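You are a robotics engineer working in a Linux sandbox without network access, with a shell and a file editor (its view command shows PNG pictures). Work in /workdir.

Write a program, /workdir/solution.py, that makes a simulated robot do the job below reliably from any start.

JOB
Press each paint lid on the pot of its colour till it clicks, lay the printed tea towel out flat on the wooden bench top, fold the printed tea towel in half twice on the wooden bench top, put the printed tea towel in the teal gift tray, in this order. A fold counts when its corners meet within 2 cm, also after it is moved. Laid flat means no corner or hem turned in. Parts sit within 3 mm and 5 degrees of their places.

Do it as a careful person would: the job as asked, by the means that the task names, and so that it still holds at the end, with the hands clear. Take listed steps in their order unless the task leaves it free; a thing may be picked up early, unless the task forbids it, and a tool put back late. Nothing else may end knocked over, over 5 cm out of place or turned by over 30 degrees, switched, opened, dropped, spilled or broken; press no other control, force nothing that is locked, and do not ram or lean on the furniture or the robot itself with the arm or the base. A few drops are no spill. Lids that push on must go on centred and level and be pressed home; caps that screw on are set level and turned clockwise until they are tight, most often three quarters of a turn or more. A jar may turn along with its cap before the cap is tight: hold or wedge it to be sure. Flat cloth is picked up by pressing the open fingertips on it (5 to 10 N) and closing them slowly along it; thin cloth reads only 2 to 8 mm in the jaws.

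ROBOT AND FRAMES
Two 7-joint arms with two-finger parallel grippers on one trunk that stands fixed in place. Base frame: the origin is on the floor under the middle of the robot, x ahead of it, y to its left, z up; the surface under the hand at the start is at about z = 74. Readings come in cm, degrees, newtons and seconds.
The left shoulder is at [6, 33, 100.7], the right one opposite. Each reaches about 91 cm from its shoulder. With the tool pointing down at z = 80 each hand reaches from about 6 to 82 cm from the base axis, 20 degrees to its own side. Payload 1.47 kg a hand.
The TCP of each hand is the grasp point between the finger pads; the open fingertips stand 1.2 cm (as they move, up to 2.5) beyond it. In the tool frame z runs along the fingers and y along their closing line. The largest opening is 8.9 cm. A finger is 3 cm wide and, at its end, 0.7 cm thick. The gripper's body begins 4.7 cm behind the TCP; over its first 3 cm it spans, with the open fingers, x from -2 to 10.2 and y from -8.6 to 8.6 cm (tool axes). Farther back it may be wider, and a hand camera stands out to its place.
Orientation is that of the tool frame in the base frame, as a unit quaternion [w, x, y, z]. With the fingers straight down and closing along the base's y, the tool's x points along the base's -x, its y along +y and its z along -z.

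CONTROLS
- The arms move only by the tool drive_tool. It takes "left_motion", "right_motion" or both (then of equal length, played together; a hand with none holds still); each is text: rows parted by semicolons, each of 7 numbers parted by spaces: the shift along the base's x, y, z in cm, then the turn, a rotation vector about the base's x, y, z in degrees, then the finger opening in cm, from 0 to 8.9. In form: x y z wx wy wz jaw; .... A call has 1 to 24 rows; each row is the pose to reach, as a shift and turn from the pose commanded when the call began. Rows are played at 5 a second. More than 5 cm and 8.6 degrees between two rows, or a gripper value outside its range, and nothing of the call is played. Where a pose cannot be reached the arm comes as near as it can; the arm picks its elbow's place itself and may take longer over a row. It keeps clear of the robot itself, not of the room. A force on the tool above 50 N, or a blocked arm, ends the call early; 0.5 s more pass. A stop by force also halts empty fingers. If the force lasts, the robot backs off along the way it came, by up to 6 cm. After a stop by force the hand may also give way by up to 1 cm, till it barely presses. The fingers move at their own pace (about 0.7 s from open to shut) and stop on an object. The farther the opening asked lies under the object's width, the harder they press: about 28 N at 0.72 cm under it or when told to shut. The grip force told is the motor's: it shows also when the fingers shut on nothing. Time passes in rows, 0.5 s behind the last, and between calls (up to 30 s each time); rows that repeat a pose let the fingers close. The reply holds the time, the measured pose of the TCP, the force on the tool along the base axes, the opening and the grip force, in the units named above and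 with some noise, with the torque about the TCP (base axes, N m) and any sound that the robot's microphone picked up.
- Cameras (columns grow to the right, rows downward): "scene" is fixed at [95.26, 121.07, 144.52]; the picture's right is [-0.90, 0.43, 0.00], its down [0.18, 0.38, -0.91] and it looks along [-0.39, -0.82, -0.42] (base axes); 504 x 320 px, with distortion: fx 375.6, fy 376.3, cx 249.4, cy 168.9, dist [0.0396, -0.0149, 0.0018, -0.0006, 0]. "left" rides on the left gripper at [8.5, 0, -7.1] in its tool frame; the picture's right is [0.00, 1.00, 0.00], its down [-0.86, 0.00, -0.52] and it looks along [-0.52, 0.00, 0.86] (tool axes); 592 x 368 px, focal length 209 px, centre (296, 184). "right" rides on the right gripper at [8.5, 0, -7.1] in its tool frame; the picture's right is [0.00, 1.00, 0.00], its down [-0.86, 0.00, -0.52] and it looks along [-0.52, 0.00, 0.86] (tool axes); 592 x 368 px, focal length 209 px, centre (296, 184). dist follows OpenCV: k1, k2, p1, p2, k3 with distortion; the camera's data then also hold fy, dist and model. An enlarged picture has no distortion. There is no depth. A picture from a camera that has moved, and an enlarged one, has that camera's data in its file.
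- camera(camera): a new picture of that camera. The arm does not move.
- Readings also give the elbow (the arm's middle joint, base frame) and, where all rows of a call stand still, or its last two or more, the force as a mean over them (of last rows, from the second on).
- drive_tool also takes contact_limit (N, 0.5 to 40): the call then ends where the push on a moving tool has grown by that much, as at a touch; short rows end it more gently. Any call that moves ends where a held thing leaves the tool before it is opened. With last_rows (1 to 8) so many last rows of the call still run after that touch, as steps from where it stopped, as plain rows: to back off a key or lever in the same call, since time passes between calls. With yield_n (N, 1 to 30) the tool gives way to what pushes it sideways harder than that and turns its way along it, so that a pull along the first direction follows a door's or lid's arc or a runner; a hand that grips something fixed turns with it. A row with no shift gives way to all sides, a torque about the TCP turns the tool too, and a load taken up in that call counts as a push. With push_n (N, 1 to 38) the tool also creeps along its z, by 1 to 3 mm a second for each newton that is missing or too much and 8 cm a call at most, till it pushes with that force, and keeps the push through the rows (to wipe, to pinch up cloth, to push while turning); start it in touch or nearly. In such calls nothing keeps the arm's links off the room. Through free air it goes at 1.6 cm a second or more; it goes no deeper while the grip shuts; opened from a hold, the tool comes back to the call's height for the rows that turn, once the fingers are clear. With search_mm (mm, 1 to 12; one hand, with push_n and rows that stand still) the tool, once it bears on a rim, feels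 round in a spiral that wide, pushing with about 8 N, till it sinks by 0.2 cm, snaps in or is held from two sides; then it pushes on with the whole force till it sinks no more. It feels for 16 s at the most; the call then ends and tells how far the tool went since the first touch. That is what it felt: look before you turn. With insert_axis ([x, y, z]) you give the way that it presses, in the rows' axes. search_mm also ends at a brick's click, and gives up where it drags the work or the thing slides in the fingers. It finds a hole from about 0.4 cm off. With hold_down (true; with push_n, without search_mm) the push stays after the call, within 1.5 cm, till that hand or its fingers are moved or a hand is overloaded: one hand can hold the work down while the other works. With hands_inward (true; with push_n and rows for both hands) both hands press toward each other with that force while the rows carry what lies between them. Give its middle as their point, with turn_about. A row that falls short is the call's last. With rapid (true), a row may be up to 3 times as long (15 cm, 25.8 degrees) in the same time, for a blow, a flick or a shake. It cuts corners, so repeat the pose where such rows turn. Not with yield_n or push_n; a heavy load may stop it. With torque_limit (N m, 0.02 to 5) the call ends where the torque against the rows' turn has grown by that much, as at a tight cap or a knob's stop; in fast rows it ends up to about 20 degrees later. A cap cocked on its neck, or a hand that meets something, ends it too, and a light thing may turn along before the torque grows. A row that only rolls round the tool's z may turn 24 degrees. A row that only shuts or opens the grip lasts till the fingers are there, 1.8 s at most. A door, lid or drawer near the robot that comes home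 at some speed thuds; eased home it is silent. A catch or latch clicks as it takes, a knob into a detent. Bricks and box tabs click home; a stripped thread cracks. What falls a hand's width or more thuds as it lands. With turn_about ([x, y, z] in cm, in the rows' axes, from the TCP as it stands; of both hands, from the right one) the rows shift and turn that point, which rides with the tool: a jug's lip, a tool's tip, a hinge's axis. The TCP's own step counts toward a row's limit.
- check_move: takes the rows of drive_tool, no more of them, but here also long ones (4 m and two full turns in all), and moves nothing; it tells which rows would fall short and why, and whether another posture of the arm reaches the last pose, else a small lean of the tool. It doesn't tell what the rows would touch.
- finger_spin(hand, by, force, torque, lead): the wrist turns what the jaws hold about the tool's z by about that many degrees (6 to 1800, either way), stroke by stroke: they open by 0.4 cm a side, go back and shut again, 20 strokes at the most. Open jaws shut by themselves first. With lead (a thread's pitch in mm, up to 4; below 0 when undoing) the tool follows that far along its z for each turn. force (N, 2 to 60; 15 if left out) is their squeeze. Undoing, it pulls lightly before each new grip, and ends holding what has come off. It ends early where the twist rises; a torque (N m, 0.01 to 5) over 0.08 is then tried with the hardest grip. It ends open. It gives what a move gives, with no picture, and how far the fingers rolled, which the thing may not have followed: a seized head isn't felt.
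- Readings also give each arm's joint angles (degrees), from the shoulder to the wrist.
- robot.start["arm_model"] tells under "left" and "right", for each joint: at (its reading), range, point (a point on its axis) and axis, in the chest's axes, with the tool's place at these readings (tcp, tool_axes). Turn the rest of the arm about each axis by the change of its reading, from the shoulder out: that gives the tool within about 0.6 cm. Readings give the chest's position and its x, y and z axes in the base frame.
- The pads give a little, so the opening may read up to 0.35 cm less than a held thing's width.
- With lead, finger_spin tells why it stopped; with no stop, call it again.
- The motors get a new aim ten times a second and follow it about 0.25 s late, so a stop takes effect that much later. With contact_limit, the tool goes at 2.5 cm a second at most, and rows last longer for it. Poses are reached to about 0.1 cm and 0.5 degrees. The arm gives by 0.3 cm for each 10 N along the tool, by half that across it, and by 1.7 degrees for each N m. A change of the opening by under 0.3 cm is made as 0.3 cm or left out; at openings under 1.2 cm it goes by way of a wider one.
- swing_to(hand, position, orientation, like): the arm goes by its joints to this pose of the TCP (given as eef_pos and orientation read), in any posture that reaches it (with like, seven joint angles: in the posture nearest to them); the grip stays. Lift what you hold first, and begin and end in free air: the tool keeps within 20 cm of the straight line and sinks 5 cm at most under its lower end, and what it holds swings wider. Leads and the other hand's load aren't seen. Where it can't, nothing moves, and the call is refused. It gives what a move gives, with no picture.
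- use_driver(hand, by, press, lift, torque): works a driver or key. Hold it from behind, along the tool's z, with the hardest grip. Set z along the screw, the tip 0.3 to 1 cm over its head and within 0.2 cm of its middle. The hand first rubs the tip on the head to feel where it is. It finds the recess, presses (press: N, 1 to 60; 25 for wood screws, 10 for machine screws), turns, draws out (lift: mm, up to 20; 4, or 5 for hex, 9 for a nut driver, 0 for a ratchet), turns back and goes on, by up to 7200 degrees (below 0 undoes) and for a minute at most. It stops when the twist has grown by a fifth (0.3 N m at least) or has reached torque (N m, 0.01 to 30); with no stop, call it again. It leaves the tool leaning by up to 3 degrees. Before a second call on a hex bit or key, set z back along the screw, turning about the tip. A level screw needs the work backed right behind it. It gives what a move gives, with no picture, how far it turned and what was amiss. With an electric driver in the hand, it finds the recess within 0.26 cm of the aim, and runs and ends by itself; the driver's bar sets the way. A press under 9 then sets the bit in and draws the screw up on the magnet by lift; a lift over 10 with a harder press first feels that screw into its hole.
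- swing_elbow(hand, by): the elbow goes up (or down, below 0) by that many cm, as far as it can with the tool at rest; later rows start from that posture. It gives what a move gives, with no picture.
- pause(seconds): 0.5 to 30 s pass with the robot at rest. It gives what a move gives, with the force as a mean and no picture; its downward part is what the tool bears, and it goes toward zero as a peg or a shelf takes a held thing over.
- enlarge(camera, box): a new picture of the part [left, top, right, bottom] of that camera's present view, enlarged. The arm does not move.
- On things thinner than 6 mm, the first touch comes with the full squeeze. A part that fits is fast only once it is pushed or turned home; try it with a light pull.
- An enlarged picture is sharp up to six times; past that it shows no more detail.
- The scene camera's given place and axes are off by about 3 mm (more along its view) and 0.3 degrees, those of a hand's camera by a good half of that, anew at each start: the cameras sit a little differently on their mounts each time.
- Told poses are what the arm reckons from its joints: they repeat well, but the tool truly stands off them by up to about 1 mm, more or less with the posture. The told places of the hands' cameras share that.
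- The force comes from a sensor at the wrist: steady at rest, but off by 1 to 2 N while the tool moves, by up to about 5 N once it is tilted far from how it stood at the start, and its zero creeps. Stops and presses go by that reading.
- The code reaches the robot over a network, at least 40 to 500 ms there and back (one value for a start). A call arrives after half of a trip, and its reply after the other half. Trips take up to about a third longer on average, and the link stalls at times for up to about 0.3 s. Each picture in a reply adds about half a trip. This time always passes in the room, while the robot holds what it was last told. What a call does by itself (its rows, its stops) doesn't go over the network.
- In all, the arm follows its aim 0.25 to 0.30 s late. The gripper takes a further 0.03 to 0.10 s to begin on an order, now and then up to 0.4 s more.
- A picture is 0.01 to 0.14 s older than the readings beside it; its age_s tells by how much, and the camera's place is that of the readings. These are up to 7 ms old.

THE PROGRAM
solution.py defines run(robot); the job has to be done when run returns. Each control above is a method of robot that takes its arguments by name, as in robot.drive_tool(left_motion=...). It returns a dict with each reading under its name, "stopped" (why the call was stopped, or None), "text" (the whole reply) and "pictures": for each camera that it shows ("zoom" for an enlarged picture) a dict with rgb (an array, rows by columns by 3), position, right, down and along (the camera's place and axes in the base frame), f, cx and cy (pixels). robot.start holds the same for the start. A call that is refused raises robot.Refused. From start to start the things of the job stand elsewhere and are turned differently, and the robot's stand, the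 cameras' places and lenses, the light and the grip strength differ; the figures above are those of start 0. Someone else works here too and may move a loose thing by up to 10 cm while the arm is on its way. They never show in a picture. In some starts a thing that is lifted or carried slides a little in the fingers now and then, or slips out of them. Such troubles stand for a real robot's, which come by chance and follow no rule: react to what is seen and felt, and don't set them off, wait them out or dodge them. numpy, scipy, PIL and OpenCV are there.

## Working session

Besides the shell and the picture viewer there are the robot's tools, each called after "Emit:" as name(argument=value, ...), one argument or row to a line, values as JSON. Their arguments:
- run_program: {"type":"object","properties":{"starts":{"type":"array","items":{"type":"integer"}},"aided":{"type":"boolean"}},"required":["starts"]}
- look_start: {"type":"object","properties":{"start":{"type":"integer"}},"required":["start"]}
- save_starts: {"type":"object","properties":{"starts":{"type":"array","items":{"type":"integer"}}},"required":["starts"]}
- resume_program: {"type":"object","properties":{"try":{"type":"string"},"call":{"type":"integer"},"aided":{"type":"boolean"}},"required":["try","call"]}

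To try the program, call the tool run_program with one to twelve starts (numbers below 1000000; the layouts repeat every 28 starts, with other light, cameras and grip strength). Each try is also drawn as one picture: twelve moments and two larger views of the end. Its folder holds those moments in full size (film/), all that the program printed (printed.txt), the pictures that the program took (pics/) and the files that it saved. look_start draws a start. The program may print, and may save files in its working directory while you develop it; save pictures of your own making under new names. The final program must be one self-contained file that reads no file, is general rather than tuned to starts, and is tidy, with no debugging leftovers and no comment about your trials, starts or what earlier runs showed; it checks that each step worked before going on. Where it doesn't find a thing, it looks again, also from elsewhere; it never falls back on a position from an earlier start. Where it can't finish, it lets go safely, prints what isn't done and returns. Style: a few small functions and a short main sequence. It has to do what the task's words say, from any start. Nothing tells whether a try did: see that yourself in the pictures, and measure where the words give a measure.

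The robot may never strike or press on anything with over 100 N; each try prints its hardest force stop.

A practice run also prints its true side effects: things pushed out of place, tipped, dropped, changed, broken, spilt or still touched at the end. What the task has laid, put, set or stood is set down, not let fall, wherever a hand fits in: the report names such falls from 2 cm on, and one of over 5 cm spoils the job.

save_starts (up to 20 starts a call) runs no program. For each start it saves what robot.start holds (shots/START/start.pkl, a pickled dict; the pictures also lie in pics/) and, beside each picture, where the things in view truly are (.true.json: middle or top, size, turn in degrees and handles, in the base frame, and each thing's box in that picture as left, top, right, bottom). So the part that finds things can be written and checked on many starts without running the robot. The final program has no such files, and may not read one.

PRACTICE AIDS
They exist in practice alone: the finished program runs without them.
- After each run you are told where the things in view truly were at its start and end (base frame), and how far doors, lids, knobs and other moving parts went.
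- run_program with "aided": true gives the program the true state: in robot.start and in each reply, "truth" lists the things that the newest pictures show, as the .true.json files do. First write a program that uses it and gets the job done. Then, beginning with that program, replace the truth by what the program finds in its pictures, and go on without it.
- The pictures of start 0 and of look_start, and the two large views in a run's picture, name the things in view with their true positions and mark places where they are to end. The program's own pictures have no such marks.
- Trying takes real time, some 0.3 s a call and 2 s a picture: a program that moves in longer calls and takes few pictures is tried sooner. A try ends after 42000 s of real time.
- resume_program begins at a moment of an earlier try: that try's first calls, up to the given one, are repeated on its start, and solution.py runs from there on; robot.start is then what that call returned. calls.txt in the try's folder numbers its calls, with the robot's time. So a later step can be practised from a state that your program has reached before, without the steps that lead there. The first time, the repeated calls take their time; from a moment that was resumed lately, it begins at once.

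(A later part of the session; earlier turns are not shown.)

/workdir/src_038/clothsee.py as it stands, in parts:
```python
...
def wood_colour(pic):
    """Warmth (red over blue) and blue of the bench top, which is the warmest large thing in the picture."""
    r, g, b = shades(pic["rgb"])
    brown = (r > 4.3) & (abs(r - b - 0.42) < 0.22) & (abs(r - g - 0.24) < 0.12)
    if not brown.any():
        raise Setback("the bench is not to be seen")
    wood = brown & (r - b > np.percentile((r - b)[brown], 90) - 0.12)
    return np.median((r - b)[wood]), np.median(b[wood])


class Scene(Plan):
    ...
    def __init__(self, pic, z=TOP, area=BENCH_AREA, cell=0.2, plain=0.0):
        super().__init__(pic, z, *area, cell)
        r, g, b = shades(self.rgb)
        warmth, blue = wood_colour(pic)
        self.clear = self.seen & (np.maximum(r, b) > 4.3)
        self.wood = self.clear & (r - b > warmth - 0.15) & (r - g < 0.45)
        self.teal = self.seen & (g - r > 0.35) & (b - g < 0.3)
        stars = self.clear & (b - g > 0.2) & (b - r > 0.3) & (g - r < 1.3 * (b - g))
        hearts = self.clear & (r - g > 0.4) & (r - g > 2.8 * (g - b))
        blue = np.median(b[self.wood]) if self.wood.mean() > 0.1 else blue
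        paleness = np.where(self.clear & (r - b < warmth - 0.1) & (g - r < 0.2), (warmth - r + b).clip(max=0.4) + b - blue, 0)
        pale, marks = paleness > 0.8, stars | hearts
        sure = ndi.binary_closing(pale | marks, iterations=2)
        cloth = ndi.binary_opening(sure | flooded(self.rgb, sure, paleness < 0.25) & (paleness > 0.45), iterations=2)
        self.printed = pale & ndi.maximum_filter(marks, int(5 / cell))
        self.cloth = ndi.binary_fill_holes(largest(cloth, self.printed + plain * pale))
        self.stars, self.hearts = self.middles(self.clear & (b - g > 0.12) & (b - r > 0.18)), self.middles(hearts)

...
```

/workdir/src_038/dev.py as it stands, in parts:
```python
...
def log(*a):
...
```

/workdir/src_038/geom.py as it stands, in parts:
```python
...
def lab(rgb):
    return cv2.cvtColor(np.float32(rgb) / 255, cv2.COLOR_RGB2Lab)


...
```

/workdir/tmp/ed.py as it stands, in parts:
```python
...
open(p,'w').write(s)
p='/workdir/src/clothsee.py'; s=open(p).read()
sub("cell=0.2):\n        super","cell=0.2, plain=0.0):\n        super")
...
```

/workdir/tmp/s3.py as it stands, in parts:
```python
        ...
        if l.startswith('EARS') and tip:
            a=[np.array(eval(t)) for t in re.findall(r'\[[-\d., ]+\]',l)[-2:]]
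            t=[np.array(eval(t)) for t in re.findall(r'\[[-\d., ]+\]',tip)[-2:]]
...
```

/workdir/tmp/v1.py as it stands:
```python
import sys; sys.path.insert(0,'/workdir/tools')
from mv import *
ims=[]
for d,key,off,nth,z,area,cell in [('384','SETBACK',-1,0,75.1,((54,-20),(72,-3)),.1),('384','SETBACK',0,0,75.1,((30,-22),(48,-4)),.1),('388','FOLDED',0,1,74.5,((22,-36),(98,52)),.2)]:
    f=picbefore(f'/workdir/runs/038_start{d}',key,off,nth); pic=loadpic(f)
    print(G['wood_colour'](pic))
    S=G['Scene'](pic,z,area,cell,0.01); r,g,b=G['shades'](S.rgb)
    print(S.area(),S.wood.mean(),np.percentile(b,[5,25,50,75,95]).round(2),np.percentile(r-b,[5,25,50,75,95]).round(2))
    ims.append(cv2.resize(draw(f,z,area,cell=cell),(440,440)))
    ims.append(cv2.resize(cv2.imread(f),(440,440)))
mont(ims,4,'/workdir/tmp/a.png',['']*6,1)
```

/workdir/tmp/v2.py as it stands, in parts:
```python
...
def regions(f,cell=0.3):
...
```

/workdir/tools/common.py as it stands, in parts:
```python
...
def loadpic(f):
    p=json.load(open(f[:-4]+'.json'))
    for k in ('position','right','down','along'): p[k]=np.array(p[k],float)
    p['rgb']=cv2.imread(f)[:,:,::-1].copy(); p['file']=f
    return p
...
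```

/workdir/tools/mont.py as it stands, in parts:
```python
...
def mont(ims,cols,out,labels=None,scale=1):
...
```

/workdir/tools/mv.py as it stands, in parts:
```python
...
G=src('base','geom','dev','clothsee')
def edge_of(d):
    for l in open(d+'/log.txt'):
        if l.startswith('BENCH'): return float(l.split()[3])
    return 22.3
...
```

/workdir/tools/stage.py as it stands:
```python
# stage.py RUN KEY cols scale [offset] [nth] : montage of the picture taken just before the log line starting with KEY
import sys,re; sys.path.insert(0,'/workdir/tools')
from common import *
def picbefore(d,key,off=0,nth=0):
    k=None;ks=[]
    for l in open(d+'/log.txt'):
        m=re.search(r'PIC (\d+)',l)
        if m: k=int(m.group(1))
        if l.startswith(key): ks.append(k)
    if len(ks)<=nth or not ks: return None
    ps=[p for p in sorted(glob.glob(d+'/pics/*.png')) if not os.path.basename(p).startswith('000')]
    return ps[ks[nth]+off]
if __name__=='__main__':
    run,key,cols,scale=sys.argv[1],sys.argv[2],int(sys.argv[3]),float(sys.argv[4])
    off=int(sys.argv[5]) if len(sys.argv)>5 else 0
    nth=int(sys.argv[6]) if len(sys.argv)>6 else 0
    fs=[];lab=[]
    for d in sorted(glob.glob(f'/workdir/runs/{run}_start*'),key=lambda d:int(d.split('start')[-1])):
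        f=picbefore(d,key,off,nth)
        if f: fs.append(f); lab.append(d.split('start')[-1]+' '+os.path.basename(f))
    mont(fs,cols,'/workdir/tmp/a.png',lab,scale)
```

```bash
cd /workdir && cat src/lids.py src/lidsee.py; python tools/f2.py 037 038
```

```text
LID_HAND = "right"
PAINT_VIEWS = [pose((38, -46), 114, 340), pose((60, -46), 110, 180), pose((45, -68), 108, 250), pose((45, -25), 108, 250), pose((50, -55), 100, 100)]
CLOSE_UP = (176, 115, 416, 264)


class PaintSet:
    """Where the pots and the loose lids were last seen."""

    def __init__(self, bot):
        self.bot, self.pots, self.lids, self.shut = bot, {}, {}, set()
        self.views = itertools.cycle(PAINT_VIEWS)

    def survey(self, colours):
        for view in itertools.islice(self.views, len(PAINT_VIEWS)):
            self.bot.shift(LID_HAND, (0, 0, max(0, 88 - self.bot.pose(LID_HAND)[2])))
            self.bot.go(LID_HAND, reachable(LID_HAND, view))
            pic = self.bot.look(LID_HAND)
            open_pots = spot_pots(pic)
            self.pots.update(open_pots)
            for colour, lid in spot_lids(pic).items():
                raised = locate(pic, project(pic, lid), POT_TOP)
                if all(norm(raised[:2] - pot) > 2.5 for pot in self.pots.values()):
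                    self.lids[colour] = lid
                elif colour not in open_pots:
                    self.lids.setdefault(colour, raised)
            if all(c in self.pots and c in self.lids for c in colours):
                return True
        return False

    def yaw(self):
        """The hand's turn that closes the fingers along the rows of pots."""
        xy = np.array(list(self.pots.values()))
        gaps = [heading(a - b) for a, b in itertools.combinations(xy, 2) if norm(a - b) < 6.3]
        return np.median([nearest_turn(g, 180, 90) for g in gaps or [0]])


def upright(xy, z, yaw):
    return reachable(LID_HAND, pose(xy, z, yaw), 64.7)


def holds_lid(bot):
    return 3.7 < bot.width(LID_HAND) < 4.35


def finger_room(pic, lid):
    """The turn at which the fingers come down on the plainest ground."""
    plan = Plan(pic, lid[2] - LID_HEIGHT / 2, lid[:2] - 5, lid[:2] + 5, 0.2)
    offset, colour = plan.xy - lid[:2], lab(plan.rgb)
    ground = np.median(colour[abs(norm(offset) - 3.3) < 0.4], 0)

    def clutter(yaw):
        under = (abs(offset @ toward(yaw)) < 1.8) & (abs(abs(offset @ toward(yaw + 90)) - 3.5) < 0.65)
        return max(np.percentile(norm(colour[under] - ground), 95), 9) + abs(yaw - 180) / 30
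    return min(range(90, 271, 10), key=clutter)


def fetch_lid(bot, colour, near, yaw):
    bot.go(LID_HAND, upright(near, near[2] + 7.5, yaw), jaw=5.4)
    pic = bot.look(LID_HAND, CLOSE_UP)
    lid, quality = fit_lid(pic, colour, vec(*near, 0, 0), (0.7, 0.7, 0.5, 13, 13))
    log("LIDFIT", colour, lid, quality, TRUTH.get(colour + " paint lid"))
    if quality < 0.42:
        raise Setback("the lid is not where it was")
    yaw = finger_room(pic, lid) if norm(lid[3:]) < 9 else nearest_turn(heading(lid[3:]), 180, 180)
    bot.go(LID_HAND, upright(lid, lid[2] + 5, yaw))
    bot.go(LID_HAND, upright(lid, lid[2] - 0.9, yaw), step=0.45, contact_limit=3.5)
    depth = lid[2] - bot.pose(LID_HAND)[2]
    if depth > -0.1:
        bot.shift(LID_HAND, (0, 0, np.clip(depth - 0.35, 0.05, 0.5)))
        bot.fingers([LID_HAND], 0)
    if not holds_lid(bot):
        bot.fingers([LID_HAND], 5.4)
        raise Setback("the fingers did not get the lid")
    bot.go(LID_HAND, upright(lid, max(POT_TOP, lid[2]) + 2.5, yaw), step=3)


def seating_pose(bot, colour, paints):
    """Sees lid and pot in one picture; returns the pose that has the lid on the pot's neck."""
    for last in (False, True):
        bot.go(LID_HAND, upright(paints.pots[colour], POT_TOP + 7, paints.yaw()))
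        if not holds_lid(bot):
            raise Setback("the lid slipped out")
        pic, hand = bot.look(LID_HAND, CLOSE_UP), bot.pose(LID_HAND)
        rim, quality = fit_rim(pic, paints.pots[colour])
        paint = colour_at(Plan(pic, rim[2], rim[:2] - 1.2, rim[:2] + 1.2, 0.1), (12, 12))
        log("RIMFIT", colour, rim, quality, paint)
        if quality > 0.45 and paint in (colour, "black"):
            break
        if last or not paints.survey([colour]):
            raise Setback("the pot is not to be seen")
    paints.pots[colour] = rim[:2]
    lid, quality = fit_lid(pic, colour, vec(*advance(hand, -0.3)[:3], 0, 0), (0.3, 0.3, 0.3, 10, 10))
    log("INHAND", colour, lid - hand[[0, 1, 2, 4, 5]], quality, TRUTH.get(colour + " paint lid"))
    if quality < 0.35 or norm(lid[3:]) > 9:
        raise Setback("the lid sits askew in the fingers")
    goal = hand[:3] + rim[:3] - lid[:3]
    return upright(goal, goal[2] - 0.1, hand[3])


def set_lid(bot, goal):
    above = goal + vec(0, 0, 1.0, 0, 0, 0)
    bot.go(LID_HAND, goal + vec(0, 0, 2.5, 0, 0, 0), goal + vec(0, 0, 1.3, 0, 0, 0), above, step=2.5)
    bot.settle(LID_HAND, above)
    bot.go(LID_HAND, goal, step=0.1, contact_limit=3)
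    log("SET", bot.pose(LID_HAND) - goal)
    if bot.pose(LID_HAND)[2] > goal[2] + 0.35:
        bot.fingers([LID_HAND], 0, 0, push_n=6, search_mm=2.5)
    bot.fingers([LID_HAND], 4.7)
    bot.shift(LID_HAND, (0, 0, 2.5), step=1.3)


def press_lid(bot):
    """Presses with the shut fingertips, harder step by step and without side force, till the lid clicks."""
    bot.fingers([LID_HAND], 0)
    bot.go(LID_HAND, upright(bot.pose(LID_HAND), POT_TOP + 2.2, bot.pose(LID_HAND)[3]))
    zero = bot.force(LID_HAND)
    bot.shift(LID_HAND, (0, 0, -2), step=0.25, contact_limit=4)
    clicked = bot.heard("snap", "click")
    while not clicked and bot.force(LID_HAND)[2] < 40 and bot.pose(LID_HAND)[2] > POT_TOP:
        bot.shift(LID_HAND, (*(bot.force(LID_HAND) - zero)[:2] / 40, -0.3))
        clicked = bot.heard("snap", "click")
    bot.shift(LID_HAND, (0, 0, 4), step=2)
    return clicked


def lay_aside(bot, paints):
    """Sets the held lid down on bare bench, where it lies level."""
    spot = np.mean(list(paints.pots.values()), 0) + (-3, 17)
    while any(norm(spot - lid[:2]) < 8 for lid in paints.lids.values()):
        spot[1] += 2
    bot.go(LID_HAND, upright(spot, POT_TOP + 5, 180))
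    bot.go(LID_HAND, upright(spot, TOP, 180), step=0.45, contact_limit=5)
    bot.fingers([LID_HAND], 4.5, 5.4)


def shut_pot(bot, paints, colour, yaw):
    if not (colour in paints.pots and colour in paints.lids or paints.survey([colour])):
        raise Setback("lid or pot not found")
    fetch_lid(bot, colour, paints.lids[colour], yaw)
    set_lid(bot, seating_pose(bot, colour, paints))
    paints.lids[colour] = vec(*paints.pots[colour], POT_TOP)
    if press_lid(bot):
        paints.shut.add(colour)


def shut_pots(bot):
    """Returns the colours whose pots are still open."""
    paints = PaintSet(bot)
    paints.survey(COLOURS)
    for colour in sorted(COLOURS, key=lambda c: paints.pots.get(c, [99])[0]):
        for yaw in (180, 180, 260, 100, 220, 140):
            try:
                shut_pot(bot, paints, colour, yaw)
            except Setback as trouble:
                log("SETBACK", colour, trouble)
                paints.lids.pop(colour, None)
                if holds_lid(bot):
                    lay_aside(bot, paints)
            if colour in paints.shut:
                break
    return set(COLOURS) - paints.shut


LID_RADIUS, LID_HEIGHT = 1.97, 1.2
RIM_INNER, RIM_OUTER, POT_TOP = 1.45, 1.71, TOP + 4.2
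HUES = {"red": -1, "orange": 22, "yellow": 45, "green": 130, "blue": 224}
COLOURS = (*HUES, "black")
PAINT_AREA = (15, -100), (90, 15)


def hue_and_saturation(rgb):
    hsv = cv2.cvtColor(np.float32(rgb).reshape(-1, 1, 3) / 255, cv2.COLOR_RGB2HSV).reshape(np.shape(rgb))
    return hsv[..., 0], hsv[..., 1]


def colour_at(plan, i):
    """Names a round patch by its least glaring part."""
    rgb = plan.rgb[norm(plan.xy - plan.xy[i]) < 1.1]
    hue, saturation = hue_and_saturation(rgb[rgb.min(1) <= np.percentile(rgb.min(1), 35)].mean(0))
    name = min(HUES, key=lambda n: abs(nearest_turn(hue - HUES[n], 0)))
    return name if saturation > (0.16 if name == "green" else 0.27) else "black"


def spot_pots(pic):
    """Open pots by colour: white rings, darker inside and outside."""
    plan = Plan(pic, POT_TOP, *PAINT_AREA, 0.15)
    white = np.log(cv2.GaussianBlur(plan.rgb.min(2), (0, 0), 0.7) + 20)
    inside, rim, outside = (plan.around(white, r) for r in (1.1, 1.6, 2.3))
    score = np.sort(np.sqrt(np.clip(rim - inside, 0, 0.5) * np.clip(rim - outside, 0, 0.5)), 0)[:10].mean(0)
    return {colour_at(plan, i): plan.xy[i] for i in plan.peaks(score, 0.23, 2)}


def spot_lids(pic):
    """Lids by colour: plain discs that stand out from wood."""
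    plan = Plan(pic, TOP + LID_HEIGHT, *PAINT_AREA, 0.25)
    rgb = cv2.GaussianBlur(plan.rgb, (0, 0), 0.8)
    colour = lab(rgb) * np.float32([0.6, 1, 1])
    inside = plan.around(colour, 1.45)
    contrast = np.sort(norm(inside - plan.around(colour, 3.0)), 0)[1:5].mean(0)
    hue, saturation = hue_and_saturation(rgb)
    on_wood = plan.around(np.float32((hue < 50) & (saturation > 0.15)), 3.5).mean(0) > 0.35
    score = contrast / (norm(inside - colour).mean(0) + 4) * on_wood * ndi.binary_erosion(plan.seen, iterations=8)
    return {colour_at(plan, i): vec(*plan.xy[i], TOP + LID_HEIGHT) for i in plan.peaks(score, 1.8, 2)}


def round_edge(pic, image, discs, radius, near, far, step):
    """Outward steps of the image along each disc's outline, which lies at height near on the camera's side and far on the other.

    A disc is x, y, z and the lean of its axis as in a pose."""
    axes = Rot.from_rotvec(np.c_[discs[:, 4], -discs[:, 3], 0 * discs[:, 3]], degrees=True).as_matrix()
    out = np.einsum("nij,jk->nki", axes[..., :2], toward(np.arange(0, 360, 7.5)))
    facing = np.einsum("nki,ni->nk", out, pic["position"] - discs[:, :3]) > radius
    middle = discs[:, None, :3] + np.where(facing, near, far)[..., None] * axes[:, None, :, 2]
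    px = project(pic, middle + radius * out)
    way = px - project(pic, middle)
    way *= step / norm(way)[..., None]
    return sample(image, px + way) - sample(image, px - way)


def fit_disc(pic, image, rate, guess, spread):
    """Coarse to fine, from several tilts; returns the disc and how well its outline shows."""
    spread, scale = vec(*spread), pic["f"] / norm(guess[:3] - pic["position"])
    pitch = vec(0, 0, 0, *unit(pic["along"][:2])) * spread
    fits = []
    for disc in np.unique([guess - 1.5 * pitch, guess, guess + 1.5 * pitch], axis=0):
        for blur, shift, lean in ((0.2, 1, 0.2), (0.07, 0.35, 0.6), (0.035, 0.15, 0.3)):
            soft, step = cv2.GaussianBlur(image, (0, 0), blur * scale), 1.2 * blur * scale
            disc = maximise(lambda d: rate(soft, d, step) - 0.002 * norm((d - guess) / (spread + 1e-6)) ** 2, disc, spread * [shift, shift, shift, lean, lean], 9, 160)
        fits.append((disc, rate(soft, disc[None], step)[0]))
    return max(fits, key=lambda fit: fit[1])


def fit_lid(pic, colour, guess, spread):
    def rate(image, discs, step):
        outline, face = (round_edge(pic, image, discs, LID_RADIUS, near, 0.56, step) for near in (-0.6, 0.56))
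        return (np.arcsinh(-outline[..., 0] / 0.08) + 0.1 * np.arcsinh(abs(face[..., 1]) / 0.03)).mean(1) / 3
    image = np.dstack([tint(pic["rgb"], colour), np.log(np.float32(pic["rgb"]).mean(2) + 10)])
    return fit_disc(pic, image, rate, guess, spread)


def tint(rgb, colour):
    """How strongly each pixel shows this colour, whatever the shading."""
    rgb = np.float32(rgb) + 10
    if colour == "black":
        return -0.7 * np.log(rgb[..., 0]) - abs(rgb[..., 0] - rgb[..., 2]) / 150
    return rgb @ np.float32(np.cos(np.radians(HUES[colour] - vec(0, 120, 240)))) / rgb.mean(-1)


def fit_rim(pic, xy):
    def rate(image, discs, step):
        inner, outer = (np.tanh(round_edge(pic, image, discs, r, 0, 0, step) / 50).mean(1) for r in (RIM_INNER, RIM_OUTER))
        return 0.25 * inner - 0.75 * outer
    return fit_disc(pic, np.float32(pic["rgb"].min(2)), rate, vec(*xy, POT_TOP, 0, 0), (0.6, 0.6, 0.2, 0, 0))
037_start328 z( 1.7  0.1  0.1  1.5) T0.25/0.25 F1 R( 0.9 -0.2) L( 0.1  0.3) z( 1.4  1.7  1.2  1.1) T0.33/0.33 [('2.8', '2.0', '90'), ('2.8', '3.2', '0')]
037_start332 z( 0.8  0.4  1.9  1.6) T0.24/0.21 F1 R(-0.3 -0.1) L( 0.4 -0.4) z( 0.3  0.4  0.7  0.9) T0.28/0.35 
      F2 ( 0.3 -0.4  0.2) ( 0.6 -0.3  0.4) ( 0.3  0.4  1.2) (-1.2  0.1  1.0) xy 1.8 3d 1.9 T0.21/0.45 [('2.8', '2.0', '90'), ('2.8', '3.2', '0')]
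037_start335 z( 1.5  0.4  0.6  1.6) T0.27/0.24 F1 R( 0.7  0.1) L( 0.1  0.2) z( 0.9  1.4  1.1  1.0) T0.24/0.31 
      F2 ( 0.9 -0.2  0.5) ( 0.3 -0.3  1.0) ( 0.4 -0.5  1.3) (-1.5  1.0  1.3) xy 2.7 3d 2.8 T0.41/0.37 [('2.8', '2.0', '90'), ('2.8', '3.2', '0')]
037_start337 z( 0.1  1.7  0.5  1.6) T0.28/0.2 F1 R( 1.0  0.2) L( 0.5  0.7) z( 0.1  0.6  1.4  1.2) T0.28/0.31 [('2.8', '2.0', '90'), ('2.8', '3.2', '0')]
037_start340 z( 1.4  1.2  0.7  1.6) T0.2/0.2 F1 R( 0.6 -0.2) L( 0.4  0.5) z( 0.8  0.7  0.5  0.6) T0.32/0.24 [('5.0', '3.4', '0'), ('2.0', '3.2', '0')]
037_start343 z( 0.1  0.1  0.1  1.6) T0.25/0.25 F1 R( 1.5 -0.3) L( 0.7 -0.2) z( 0.1  2.5  1.6  1.2) T0.25/0.36 
      F2 ( 0.4 -0.5  0.1) ( 0.1 -0.5  0.7) ( 0.7 -0.0  0.8) (-1.3  1.0  0.6) xy 2.3 3d 2.3 F0.32/0.4 T0.51/0.55 [('2.8', '2.0', '90'), ('2.8', '3.2', '0')]
037_start349 z( 0.4  0.1  1.1  1.6) T0.2/0.23 F1 R( 2.3  0.6) L( 1.0  0.0) z( 0.4  1.9  0.5  0.9) T0.32/0.43 [('2.8', '2.0', '90'), ('2.8', '3.2', '0')]
037_start356 z( 1.5  0.1  0.4  1.5) T0.24/0.24 F1 R( 1.0 -0.4) L( 0.3  0.2) z( 1.2  1.7  1.0  1.0) T0.32/0.35 
      F2 ( 0.8 -0.7  0.6) ( 0.3 -0.3  0.6) ( 0.1  0.6  0.6) (-1.0  0.5  0.6) xy 2.2 3d 2.2 T0.32/0.35 [('2.8', '2.0', '90'), ('2.8', '3.2', '0')]
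037_start360 z( 0.1  0.1  0.3  1.3) T0.25/0.25 F1 R( 1.1  0.6) L( 1.3 -0.3) z( 0.1  1.7  1.0  0.6) T0.51/0.29 
      F2 (-0.1  0.8  0.1) ( 0.0  0.5  0.8) ( 0.2  0.3  2.1) (-0.3 -1.8  2.4) xy 2.6 3d 3.5 T0.21/0.36 [('5.0', '3.4', '0'), ('2.0', '3.2', '0')]
037_start363 z( 1.9  0.1  0.1  1.6) T0.23/0.23 F1 R( 0.5 -0.4) L( 0.7  0.5) z( 1.5  1.8  1.7  1.2) T0.27/0.27 
      F2 ( 1.0 -0.7  0.7) ( 0.7 -0.4  0.8) (-0.6  0.5  0.1) (-1.0  0.4  2.1) xy 2.2 3d 2.6 T0.27/0.4 [('2.8', '2.0', '90'), ('2.8', '3.2', '0')]
038_start365 z( 0.9  1.1  0.9  1.6) T0.27/0.27 F1 R( 0.5  0.4) L( 0.2  0.3) z( 0.1  0.6  0.6  0.5) T0.23/0.23 
      F2 ( 0.5  1.0  0.1) ( 1.0 -0.6  0.3) ( 0.3 -0.1  1.4) (-1.8 -0.2  0.8) xy 2.8 3d 2.9 T0.47/0.23 [('1.8', '2.0', '90'), ('2.3', '2.0', '0')]
038_start368 z( 1.3  0.1  0.5  1.6) T0.29/0.9 F1 R( 2.4  0.9) L( 0.0  0.1) z( 1.2  1.5  1.2  1.0) T0.19/0.26 
      F2 ( 1.0  0.0  0.8) (-1.4 -1.0  0.6) ( 0.7  0.3  1.7) (-0.4  0.6  1.7) xy 2.6 3d 2.7 T0.38/0.29 T0.48/0.29 [('1.8', '2.0', '90'), ('2.3', '2.0', '0')]
038_start371 z( 1.4  2.5  0.2  0.1) T0.2/0.29 F1 R(-0.4 -0.3) L(-1.6  1.1) z( 0.2  0.1  0.9  0.1) F0.0/0.2 [('2.2', '2.0', '90'), ('2.3', '2.0', '0')]
038_start377 z( 1.1  0.1  0.1  1.6) T0.23/0.23 F1 R( 0.2 -0.2) L( 0.1 -0.3) z( 1.0  1.4  1.7  1.4) T0.23/0.21 
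      F2 ( 0.1  1.1  0.9) (-0.1  1.2  1.2) ( 0.7 -1.6  1.2) (-0.7 -0.9  0.8) xy 2.9 3d 2.9 F0.23/0.32 T0.32/0.4 [('2.2', '2.0', '90'), ('2.3', '2.0', '0')]
038_start384 z( 0.1  0.9  1.0  1.7) F0.19/0.15 T0.19/0.25 F1 R( 1.5  0.7) L( 0.8  0.0) z( 0.1  0.5  0.5  1.6) F0.15/0.19 T0.25/0.31 [('1.8', '2.0', '90'), ('2.3', '2.5', '0')]
038_start388 z( 1.6  1.4  1.1  1.6) T0.76/0.23 F1 R( 0.8  0.1) L(-0.2  0.9) z( 1.0  0.6  0.4  0.3) F0.15/0.19 T0.19/0.3 
      F2 ( 1.0  0.1  0.1) ( 0.2 -0.6  0.3) (-0.0 -0.4  1.9) (-1.1  0.9  1.1) xy 2.2 3d 2.5 [('1.8', '2.0', '90'), ('2.3', '2.5', '0')]
038_start389 z( 1.5  1.5  0.2  1.6) T0.25/0.2 F1 R( 1.2  0.1) L( 0.0  0.9) z( 1.0  0.3  1.4  1.3) T0.2/0.28 
      F2 ( 0.8 -0.0  0.4) (-0.2  0.4  0.3) ( 0.2 -0.4  0.5) (-0.7  0.2  1.1) xy 1.5 3d 1.7 [('2.2', '2.0', '90'), ('2.3', '2.5', '0')]
038_start391 z( 1.4  1.6  0.6  1.6) T0.26/0.2 F1 R(-0.2  0.1) L(-1.6  1.0) z( 0.4  0.4  0.7  0.6) F0.26/0.2 T0.23/0.26 
      F2 ( 3.6  5.1  0.3) ( 5.3  3.4  0.1) ( 5.0  4.6  0.6) (-13.9 -13.2  0.5) xy 26.0 3d 26.0 T0.26/0.2 [('2.2', '2.0', '90'), ('2.3', '2.5', '0')]
038_start393 z( 1.5  1.0  0.5  0.6) T0.23/0.23 F1 R( 0.7 -0.1) L( 0.7 -0.1) z( 0.7  0.6  1.7  0.1) F0.17/0.26 F0.2/0.23 T0.23/0.26 
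      F2 ( 0.0  0.0  0.2) ( 0.8 -0.4  0.1) ( 1.0  0.3  0.2) (-1.8  0.0  3.2) xy 2.8 3d 4.1 T0.23/0.36 F0.23/0.4 F0.23/0.49 F0.23/0.96 [('1.8', '2.0', '90'), ('2.3', '2.0', '0')]
038_start396 z( 0.1  1.2  0.6  1.5) T0.29/0.21 F1 R( 0.9  0.1) L(-0.2  0.9) z( 0.1  0.3  1.0  0.9) T0.21/0.21 
      F2 ( 1.0  1.4  0.1) ( 1.4  0.1  0.3) (-1.3 -2.0  3.3) (-1.0  0.3  2.1) xy 4.2 3d 5.2 F0.25/0.25 F0.25/0.4 F0.29/0.36 [('1.8', '2.0', '90'), ('2.3', '2.0', '0')]
038_start399 z( 1.5  1.0  1.0  1.6) T0.26/0.2 F1 R( 0.7  0.1) L( 0.2  0.3) z( 0.9  0.6  0.8  0.8) T0.26/0.2 
      F2 ( 0.6 -0.1  0.1) (-0.3 -0.1  0.3) ( 0.1  0.1  0.8) (-0.4  0.1  0.9) xy 1.0 3d 1.3 T0.17/0.2 T0.33/0.2 [('2.2', '2.0', '90'), ('2.3', '2.0', '0')]
038_start405 z( 2.0  0.1  0.1  0.1) T0.24/0.24 F1 R( 0.6 -0.2) L( 2.0  0.6) z( 1.4  1.9  1.4  0.1) F0.2/0.2 F0.2/0.28 F0.2/0.32 [('2.2', '2.0', '90'), ('2.3', '2.0', '0')]
```

```bash
cd /workdir && cat > tmp/v3.py <<'EOF'
import sys; sys.path.insert(0,'/workdir/tools'); sys.path.insert(0,'/workdir/tmp')
from v2 import *
import pickle
out=[]
for d in sorted(glob.glob('/workdir/runs/038_start*')+glob.glob('/workdir/runs/037_start*')):
    for cam in ('left','right'):
        for f in sorted(glob.glob(d+f'/pics/*_{cam}.png'))[1:]:
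            try: R=regions(f)
            except Exception as e: continue
            if not R: continue
            pic,P,cl,wd=R
            if cl.sum()<300 or wd.sum()<300: continue
            r,g,b=G['shades'](P.rgb)
            out.append((f,np.median((r-b)[wd]),np.median(b[wd])))
pickle.dump(out,open('/workdir/tmp/woodset.pkl','wb')); print(len(out))
EOF
time python tmp/v3.py; ls runs | tail -30 | tr '\n' ' '; ls runs/037_start328/pics 2>/dev/null | wc -l
```

```text
285
034_start315 034_start321 035_start13 035_start27 035_start7 036_start13 037_start328 037_start332 037_start333 037_start335 037_start337 037_start340 037_start343 037_start349 037_start356 037_start360 037_start361 037_start363 038_start365 038_start368 038_start371 038_start377 038_start384 038_start388 038_start389 038_start391 038_start393 038_start396 038_start399 038_start405 0
real	0m3.393s
user	0m3.441s
sys	0m0.132s
```

```bash
cd /workdir && cat > tmp/v4.py <<'EOF'
import sys; sys.path.insert(0,'/workdir/tools')
from mv import *
import pickle
S=pickle.load(open('/workdir/tmp/woodset.pkl','rb'))
def wc(pic):
    r, g, b = G['shades'](pic["rgb"])
    brown = (r > 4.3) & (abs(r - b - 0.35) < 0.3) & (abs(r - g - 0.63*(r-b)) < 0.05)
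    wood = brown & (r - b > np.percentile((r - b)[brown], 80) - 0.12)
    return np.median((r - b)[wood]), np.median(b[wood])
for name,fn in (('old',G['wood_colour']),('new',wc)):
    e=np.array([np.array(fn(loadpic(f)))-(w,b) for f,w,b in S])
    print(name,np.percentile(e,[0,1,5,50,95,99,100],axis=0).T.round(2))
    for i in np.argsort(-abs(e[:,0]))[:5]: print(S[i][0][14:],np.round(S[i][1:],2),e[i].round(2))
EOF
python tmp/v4.py
```

```text
old [[-0.08 -0.06 -0.05 -0.01  0.05  0.39  0.48]
 [-0.21 -0.14 -0.09 -0.01  0.03  0.06  0.18]]
038_start384/pics/104_left.png [-0.1   4.37] [ 0.48 -0.09]
038_start384/pics/118_left.png [-0.09  4.42] [ 0.47 -0.1 ]
038_start391/pics/121_left.png [-0.05  4.57] [ 0.39 -0.09]
038_start384/pics/078_left.png [0.01 4.27] [ 0.39 -0.07]
038_start365/pics/205_left.png [0.09 4.47] [ 0.32 -0.14]
new [[-0.1  -0.08 -0.06 -0.01  0.03  0.38  0.47]
 [-0.14 -0.11 -0.09 -0.01  0.03  0.05  0.1 ]]
038_start384/pics/104_left.png [-0.1   4.37] [ 0.47 -0.09]
038_start384/pics/118_left.png [-0.09  4.42] [ 0.46 -0.1 ]
038_start391/pics/121_left.png [-0.05  4.57] [ 0.39 -0.1 ]
038_start384/pics/078_left.png [0.01 4.27] [ 0.38 -0.08]
038_start365/pics/205_left.png [0.09 4.47] [ 0.29 -0.14]
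```

```bash
cd /workdir && python - <<'EOF'
p='src/clothsee.py'; s=open(p).read()
s=s.replace("""    brown = (r > 4.3) & (abs(r - b - 0.42) < 0.22) & (abs(r - g - 0.24) < 0.12)""","""    brown = (r > 4.3) & (abs(r - b - 0.35) < 0.3) & (abs(r - g - 0.63 * (r - b)) < 0.05)""")
s=s.replace("np.percentile((r - b)[brown], 90) - 0.12)","np.percentile((r - b)[brown], 80) - 0.12)")
s=s.replace("""        pale, marks = paleness > 0.8, stars | hearts
""","""        paleness /= np.clip(np.percentile(paleness, 97), 0.7, 1)
        pale, marks = paleness > 0.8, stars | hearts
""")
open(p,'w').write(s)
EOF
python tmp/v1.py && echo ok
```

```text
(np.float32(0.42649925), np.float32(4.1557426))
28.130000000000006 0.7464705882352941 [3.02 4.14 4.21 4.27 4.9 ] [0.08 0.36 0.42 0.44 0.47]
(np.float32(0.34540558), np.float32(4.42874))
36.34000000000001 0.6791666666666667 [4.23 4.39 4.61 4.74 5.  ] [0.12 0.16 0.32 0.37 0.41]
(np.float32(0.16002512), np.float32(4.556032))
442.7200000000001 0.26414473684210527 [1.61 1.61 1.61 4.61 5.33] [-1.17  0.    0.    0.07  0.18]
ok
```

View /workdir/tmp/a.png

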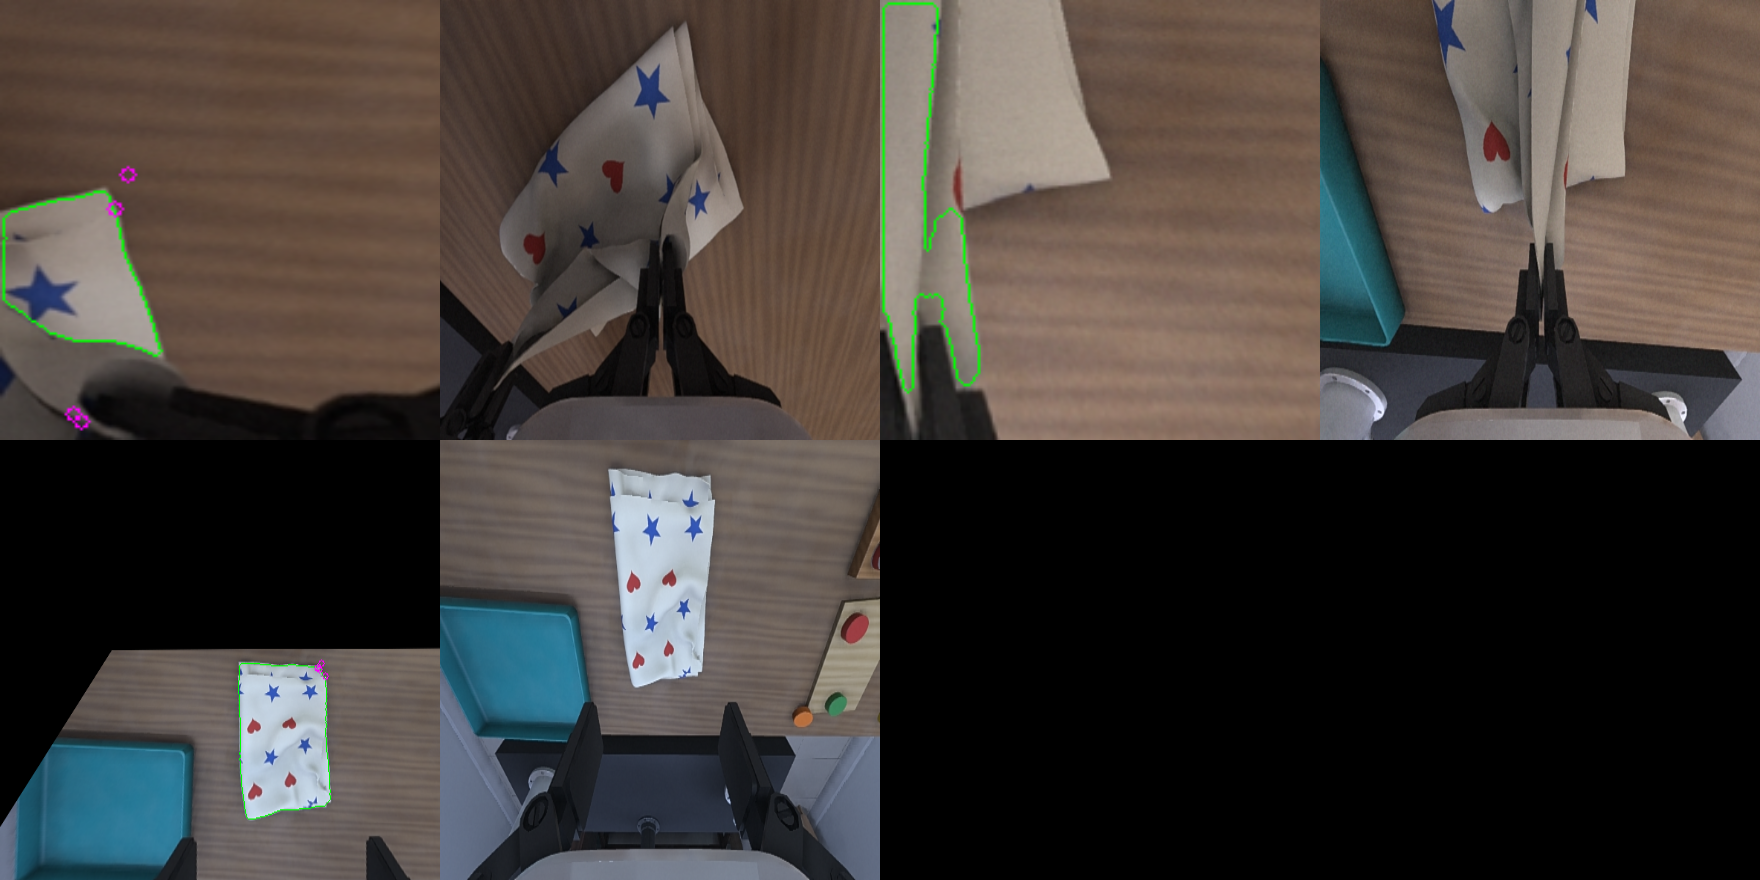

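```bash
cd /workdir && python - <<'EOF'
p='src/clothsee.py'; s=open(p).read()
s=s.replace("""        paleness /= np.clip(np.percentile(paleness, 97), 0.7, 1)
        pale, marks = paleness > 0.8, stars | hearts
""","""        pale, marks = paleness > (0.58 if plain else 0.8), stars | hearts
""")
open(p,'w').write(s)
EOF
cat > tmp/v5.py <<'EOF'
import sys; sys.path.insert(0,'/workdir/tools')
from mv import *
import re
ims=[];lab=[]
for d in sorted(glob.glob('/workdir/runs/038_start*')):
    L=open(d+'/log.txt').read().split('\n'); cnt={}
    for l in L:
        k=l.split(' ')[0]
        if k not in('ENDS','TAILS'): continue
        nth=cnt.get(k,0); cnt[k]=nth+1
        e=[eval(x) for x in re.findall(r'\[[-\d., ]+\]',l)[:2]]
        for i in (0,1):
            f=picbefore(d,k,i-1,nth); pic=loadpic(f); e0=np.array(e[i])
            ar=(np.maximum(e0-9,(edge_of(d),-99)),e0+9)
            A=G['Scene'](pic,74.8,ar,.1,0.01); B=G['Scene'](pic,74.8,ar,.1,0.0)
            df=(A.cloth^B.cloth).sum()*.01
            if df>4:
                im=np.uint8(A.rgb[:,:,::-1]).copy()
                for S,col in((A,(0,255,0)),(B,(0,0,255))):
                    cs,_=cv2.findContours(np.uint8(S.cloth),cv2.RETR_LIST,cv2.CHAIN_APPROX_NONE); cv2.drawContours(im,cs,-1,col,1)
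                ims.append(cv2.resize(im[::-1,::-1],(180,180))); lab.append(d[-3:]+k[0]+str(nth))
print(len(ims)); mont(ims[:40],8,'/workdir/tmp/a.png',lab[:40],1)
EOF
python tmp/v5.py && echo ok
```

```text
9
ok
```

View /workdir/tmp/a.png

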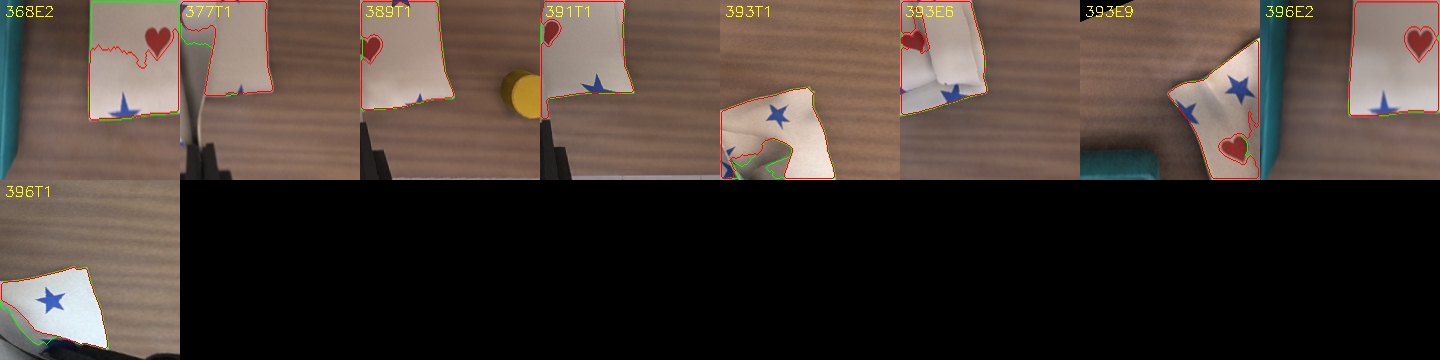

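```bash
cd /workdir && grep -n -B8 "SETBACK" runs/038_start377/log.txt | tail -14 | cut -c1-420; cat tmp/edlib.py; cat tools/err.py; cat tools/zm.py; sed -n 1,89p src/dry.py
```

```text
98-#69 [525] PIC 12 right [[25.1, -13.0, 74.1], [32.8, 21.0, 74.3], [77.2, 13.9, 74.6], [74.4, -15.9, 74.4]] 0.87 76.0
99-ENDS 1 0 [33.05, 20.77] [25.05, -13.18] TW (25.1 -13.0 0.1) (32.8 21.0 0.3) (77.2 13.9 0.6) (74.4 -15.9 0.4) xy 58.6 xyz 58.6 open 0.87 top 2.0
100-#70 [526] t=140.2  l n=4 [35.07, 18.03, 83.61, 256.93, 0.18, 0.14] F[-0.2, 0.3, 0.3] w4.16 j7=48 | r n=4 [27.44, -11.3, 81.84, 76.68, 0.73, -0.0] F[0.2, -0.1, 0.3] w4.16 j7=138 |   ["left hand out of reach, approached as far as the arm can: row 1 (row 1: the arm would meet the robot's body; short by 2.0 cm and 1.0 degrees)"]
101:SETBACK a hand fell short ['spread', 'take_edge', 'close_on', 'stroke', 'carry']
--
145-LOAD [0.3, 1.46, 0.0, 0.35]
146-#104 [742] t=202.2  r n=1 [34.73, -10.76, 74.2, 190.33, -0.03, 0.34] F[-0.6, -0.1, 6.1] w3.99 j7=28 |   
147-LOAD [6.1, -4.59, 0.0, 0.07]
148-PRESS
149-#105 [753] t=204.2  r n=7 [34.4, -8.8, 74.28, 190.33, 0.01, -0.11] F[0.4, -1.5, 4.7] w0.21 j7=32 |   
150-#106 [759] t=205.1  r n=2 [34.1, -8.85, 76.45, 190.33, 0.1, 0.12] F[0.1, -0.7, 0.1] w0.21 j7=31 |   
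151-#107 [781] t=209.1  l n=17 [64.74, 18.48, 111.18, 179.43, 5.83, -3.01] F[1.3, -19.9, 0.2] w0.32 j7=18 | r n=17 [64.62, -17.34, 111.36, 91.54, 5.63, 3.32] F[-1.4, 19.8, 0.4] w0.21 j7=104 |   
152-#108 [802] t=212.2  l n=13 [32.88, 21.54, 79.83, 180.34, 0.11, 1.95] F[0.2, 0.1, -0.1] w0.00 j7=13 | r n=13 [33.06, -20.65, 79.72, 88.54, 0.22, -2.03] F[0.2, -0.3, 0.1] w0.21 j7=115 |  stopped in row 12 (left hand): the held thing left the tool; the commanded pose is now the measured one 
153:SETBACK stopped in row 12 (left hand): the held thing left the tool; the commanded pose is now the measured one ['spread', 'take_ear', 'lay_diagonal', 'carry']
import re
p='/workdir/src/cloth.py'; s=open(p).read()
def sub(a,b):
    global s
    assert s.count(a)==1,(s.count(a),a); s=s.replace(a,b)
def block(a,b,new):
    global s
    i=s.index(a); j=s.index(b,i) if b else len(s); s=s[:i]+new+s[j:]
# err.py RUN starts KEYS : corners relative to their mean, in own order
import sys,re,numpy as np
for s in sys.argv[2].split(','):
    print('==',s)
    for l in open(f'/workdir/runs/{sys.argv[1]}_start{s}/log.txt'):
        if re.match(sys.argv[3],l) and 'TW (' in l:
            c=np.array([list(map(float,t.split())) for t in re.findall(r'\(([-\d. ]+)\)',l.split('TW')[1])])
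            d=np.linalg.norm(c[:,None]-c,axis=-1)
            head=' '.join(l.split('TW')[0].split()[:3])[:22] if 'HELD' in l or 'RIDGE' in l else l.split()[0]
            if d.max()<12:
                r=c-np.r_[c[:,:2].mean(0),c[:,2].min()]
                print('%-22s'%head,' '.join('(%4.1f %4.1f %3.1f)'%tuple(p) for p in r),'xy %.1f 3d %.1f'%(np.linalg.norm((c[:,None]-c)[...,:2],axis=-1).max(),d.max()))
            elif d[0,3]<12 or d[1,2]<12:
                print('%-22s'%head,'0-3 (%4.1f %4.1f %4.1f) y%.0f  1-2 (%4.1f %4.1f %4.1f) y%.0f'%(*(c[0]-c[3]),c[0,1],*(c[1]-c[2]),c[1,1]))
# zm.py RUN starts KEY:off:nth,... scale : rows = starts
import sys; sys.path.insert(0,'/workdir/tools')
from stage import *
run,starts,keys,scale=sys.argv[1:5]
ims=[];lab=[]
for s in starts.split(','):
    for k in keys.split(','):
        a=k.split(':'); f=picbefore(f'/workdir/runs/{run}_start{s}',a[0],*map(int,a[1:]))
        im=cv2.imread(f) if f else np.zeros((368,592,3),np.uint8)
        im=cv2.resize(im,(592,368))
        if len(sys.argv)>5:
            l,t,r,b=map(int,sys.argv[5].split(',')); im=im[t:b,l:r]
        ims.append(im); lab.append(s+' '+k)
mont(ims,len(keys.split(',')),'/workdir/tmp/a.png',lab,float(scale))


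TOP = 76.5
W = {}
_log = log
_init = Plan.__init__
Bot.width = lambda self, h: 0.4
Bot.wrench = lambda self, h: vec(0, 0, 11 if self.pose(h)[2] < TOP + 1.2 else 0, 0, 0, 0)
zoom = lambda *a: None


def fake_look(self, cam, box=None):
    if cam == "scene":
        return None
    p = self.pose(cam); R = rotation(p)
    return dict(position=tcp(p) + R.apply([8.5, 0, -7.1]), right=R.apply([0, 1, 0]), down=R.apply([-.856, 0, -.517]), along=R.apply([-.517, 0, .856]), f=209, cx=296, cy=184, rgb=np.zeros((240, 592, 3), np.uint8))


Bot.look = fake_look


def paint(self, pic, z, low, high, cell):
    _init(self, pic, z, low, high, cell)
    xy = self.xy; rgb = self.rgb
    rgb[:] = 60
    rgb[xy[..., 0] > W["xn"]] = (140, 110, 88)
    rgb[(abs(xy - W["tray"]) < TRAY_SIZE / 2).all(-1)] = (20, 130, 140)
    o, u, v, a, b = W["towel"]
    q = (xy - o) @ np.array([u, v]).T
    m = (q > 0).all(-1) & (q < (a, b)).all(-1)
    rgb[m] = 235
    rgb[m & (norm((q - STARS[0] + (5.33, 3.5)) % (10.67, 7) - (5.33, 3.5)) < 1.2)] = (50, 80, 190)
    rgb[m & (norm((q - HEARTS[0] + (5.33, 3.5)) % (10.67, 7) - (5.33, 3.5)) < 1.2) & (q[..., 1] > 3) & (q[..., 1] < 32)] = (200, 50, 50)
    rgb[~self.seen] = 0


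Plan.__init__ = paint


def log(*a):
    _log(*a)
    b = W.get("bench"); k = str(a[0])
    if k.startswith("#") and b:
        _log("    elbows", b.bot.state["left_elbow"], b.bot.state["right_elbow"], b.bot.state["left_joint angles"], b.bot.state["right_joint angles"])
    if k == "PRESS":
        W["n"] += 1
        if W["n"] == 1:
            W["towel"] = vec(b.edge + 24, b.lane + 2), toward(25), toward(115), 33, 14
        if W["n"] == 2:
            W["towel"] = vec(b.edge + 16, b.lane - 5), toward(-20), toward(70), 33, 14
        if W["n"] == 3:
            s = 1 if START % 2 else -1
            W["towel"] = vec(b.edge + 7, min(b.lane + 10, 0) - 4), toward(-20 - 36 * s), toward(-20 + 54 * s), 30, 20
        if W["n"] == 4:
            W["towel"] = vec(b.edge + 12, b.lane + 1), toward(-54), toward(36), 30, 30
        if W["n"] == 5:
            W["towel"] = vec(max(b.edge + 4, 27), b.lane - 17.5), X, Y, 40, 35
            if START > 0 and START % 2:
                W["towel"] = vec(b.edge + 18, b.lane + 18), -Y, X, 42, 35
        if W["n"] == 6:
            W["towel"] = vec(max(b.edge + 3, 26), b.lane - 17.5), X, Y, 49, 35.4
    if k == "ENDS" and W["n"] >= 6:
        W["m"] = W.get("m", 0) + 1
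        x = max(b.edge + 28, 55) - 24.3
        if W["m"] == 1:
            W["towel"] = vec(x, b.lane - 17.5), X, Y, 24.3, 35
        if W["m"] == 2:
            W["towel"] = W["towel"][:4] + (28,)
        if W["m"] == 3:
            W["towel"] = W["towel"][0] + (0, 8), X, Y, 24.3, 10
    if k == "HELD" and W.get("m") == 2:
        W["towel"] = vec(W["towel"][0][0], max(W["towel"][0][1], min(-12, b.tray[1] - 38))), X, Y, 24.3, 17.5


def run(robot):
    try:
        bot = Bot(Spy(robot))
        W.update(xn=TRUTH["wooden bench top"]["top"][0] - 40, tray=vec(*TRUTH["towel tray"]["top"][:2]), n=0)
        W["towel"] = vec(*TRUTH["printed tea towel"]["centre"][:2]) - (10, 7), X, Y, 20, 14
        W["bench"] = bench = Bench(bot)
        log("BENCH", bench.edge, bench.lane, bench.tray, bench.tray_way)
        bot.go("right", pose((38, -46), 114, 340), pose((58, bench.lane - 36), 85, 180))
        pack_towel(bot, bench)
        log("DONE")
    except Exception:
        log(_tb.format_exc())

wood_colour = lambda pic: (np.log(145 / 93), np.log(93))
Scene.lies_flat = lambda self: self.area() > 1600
```

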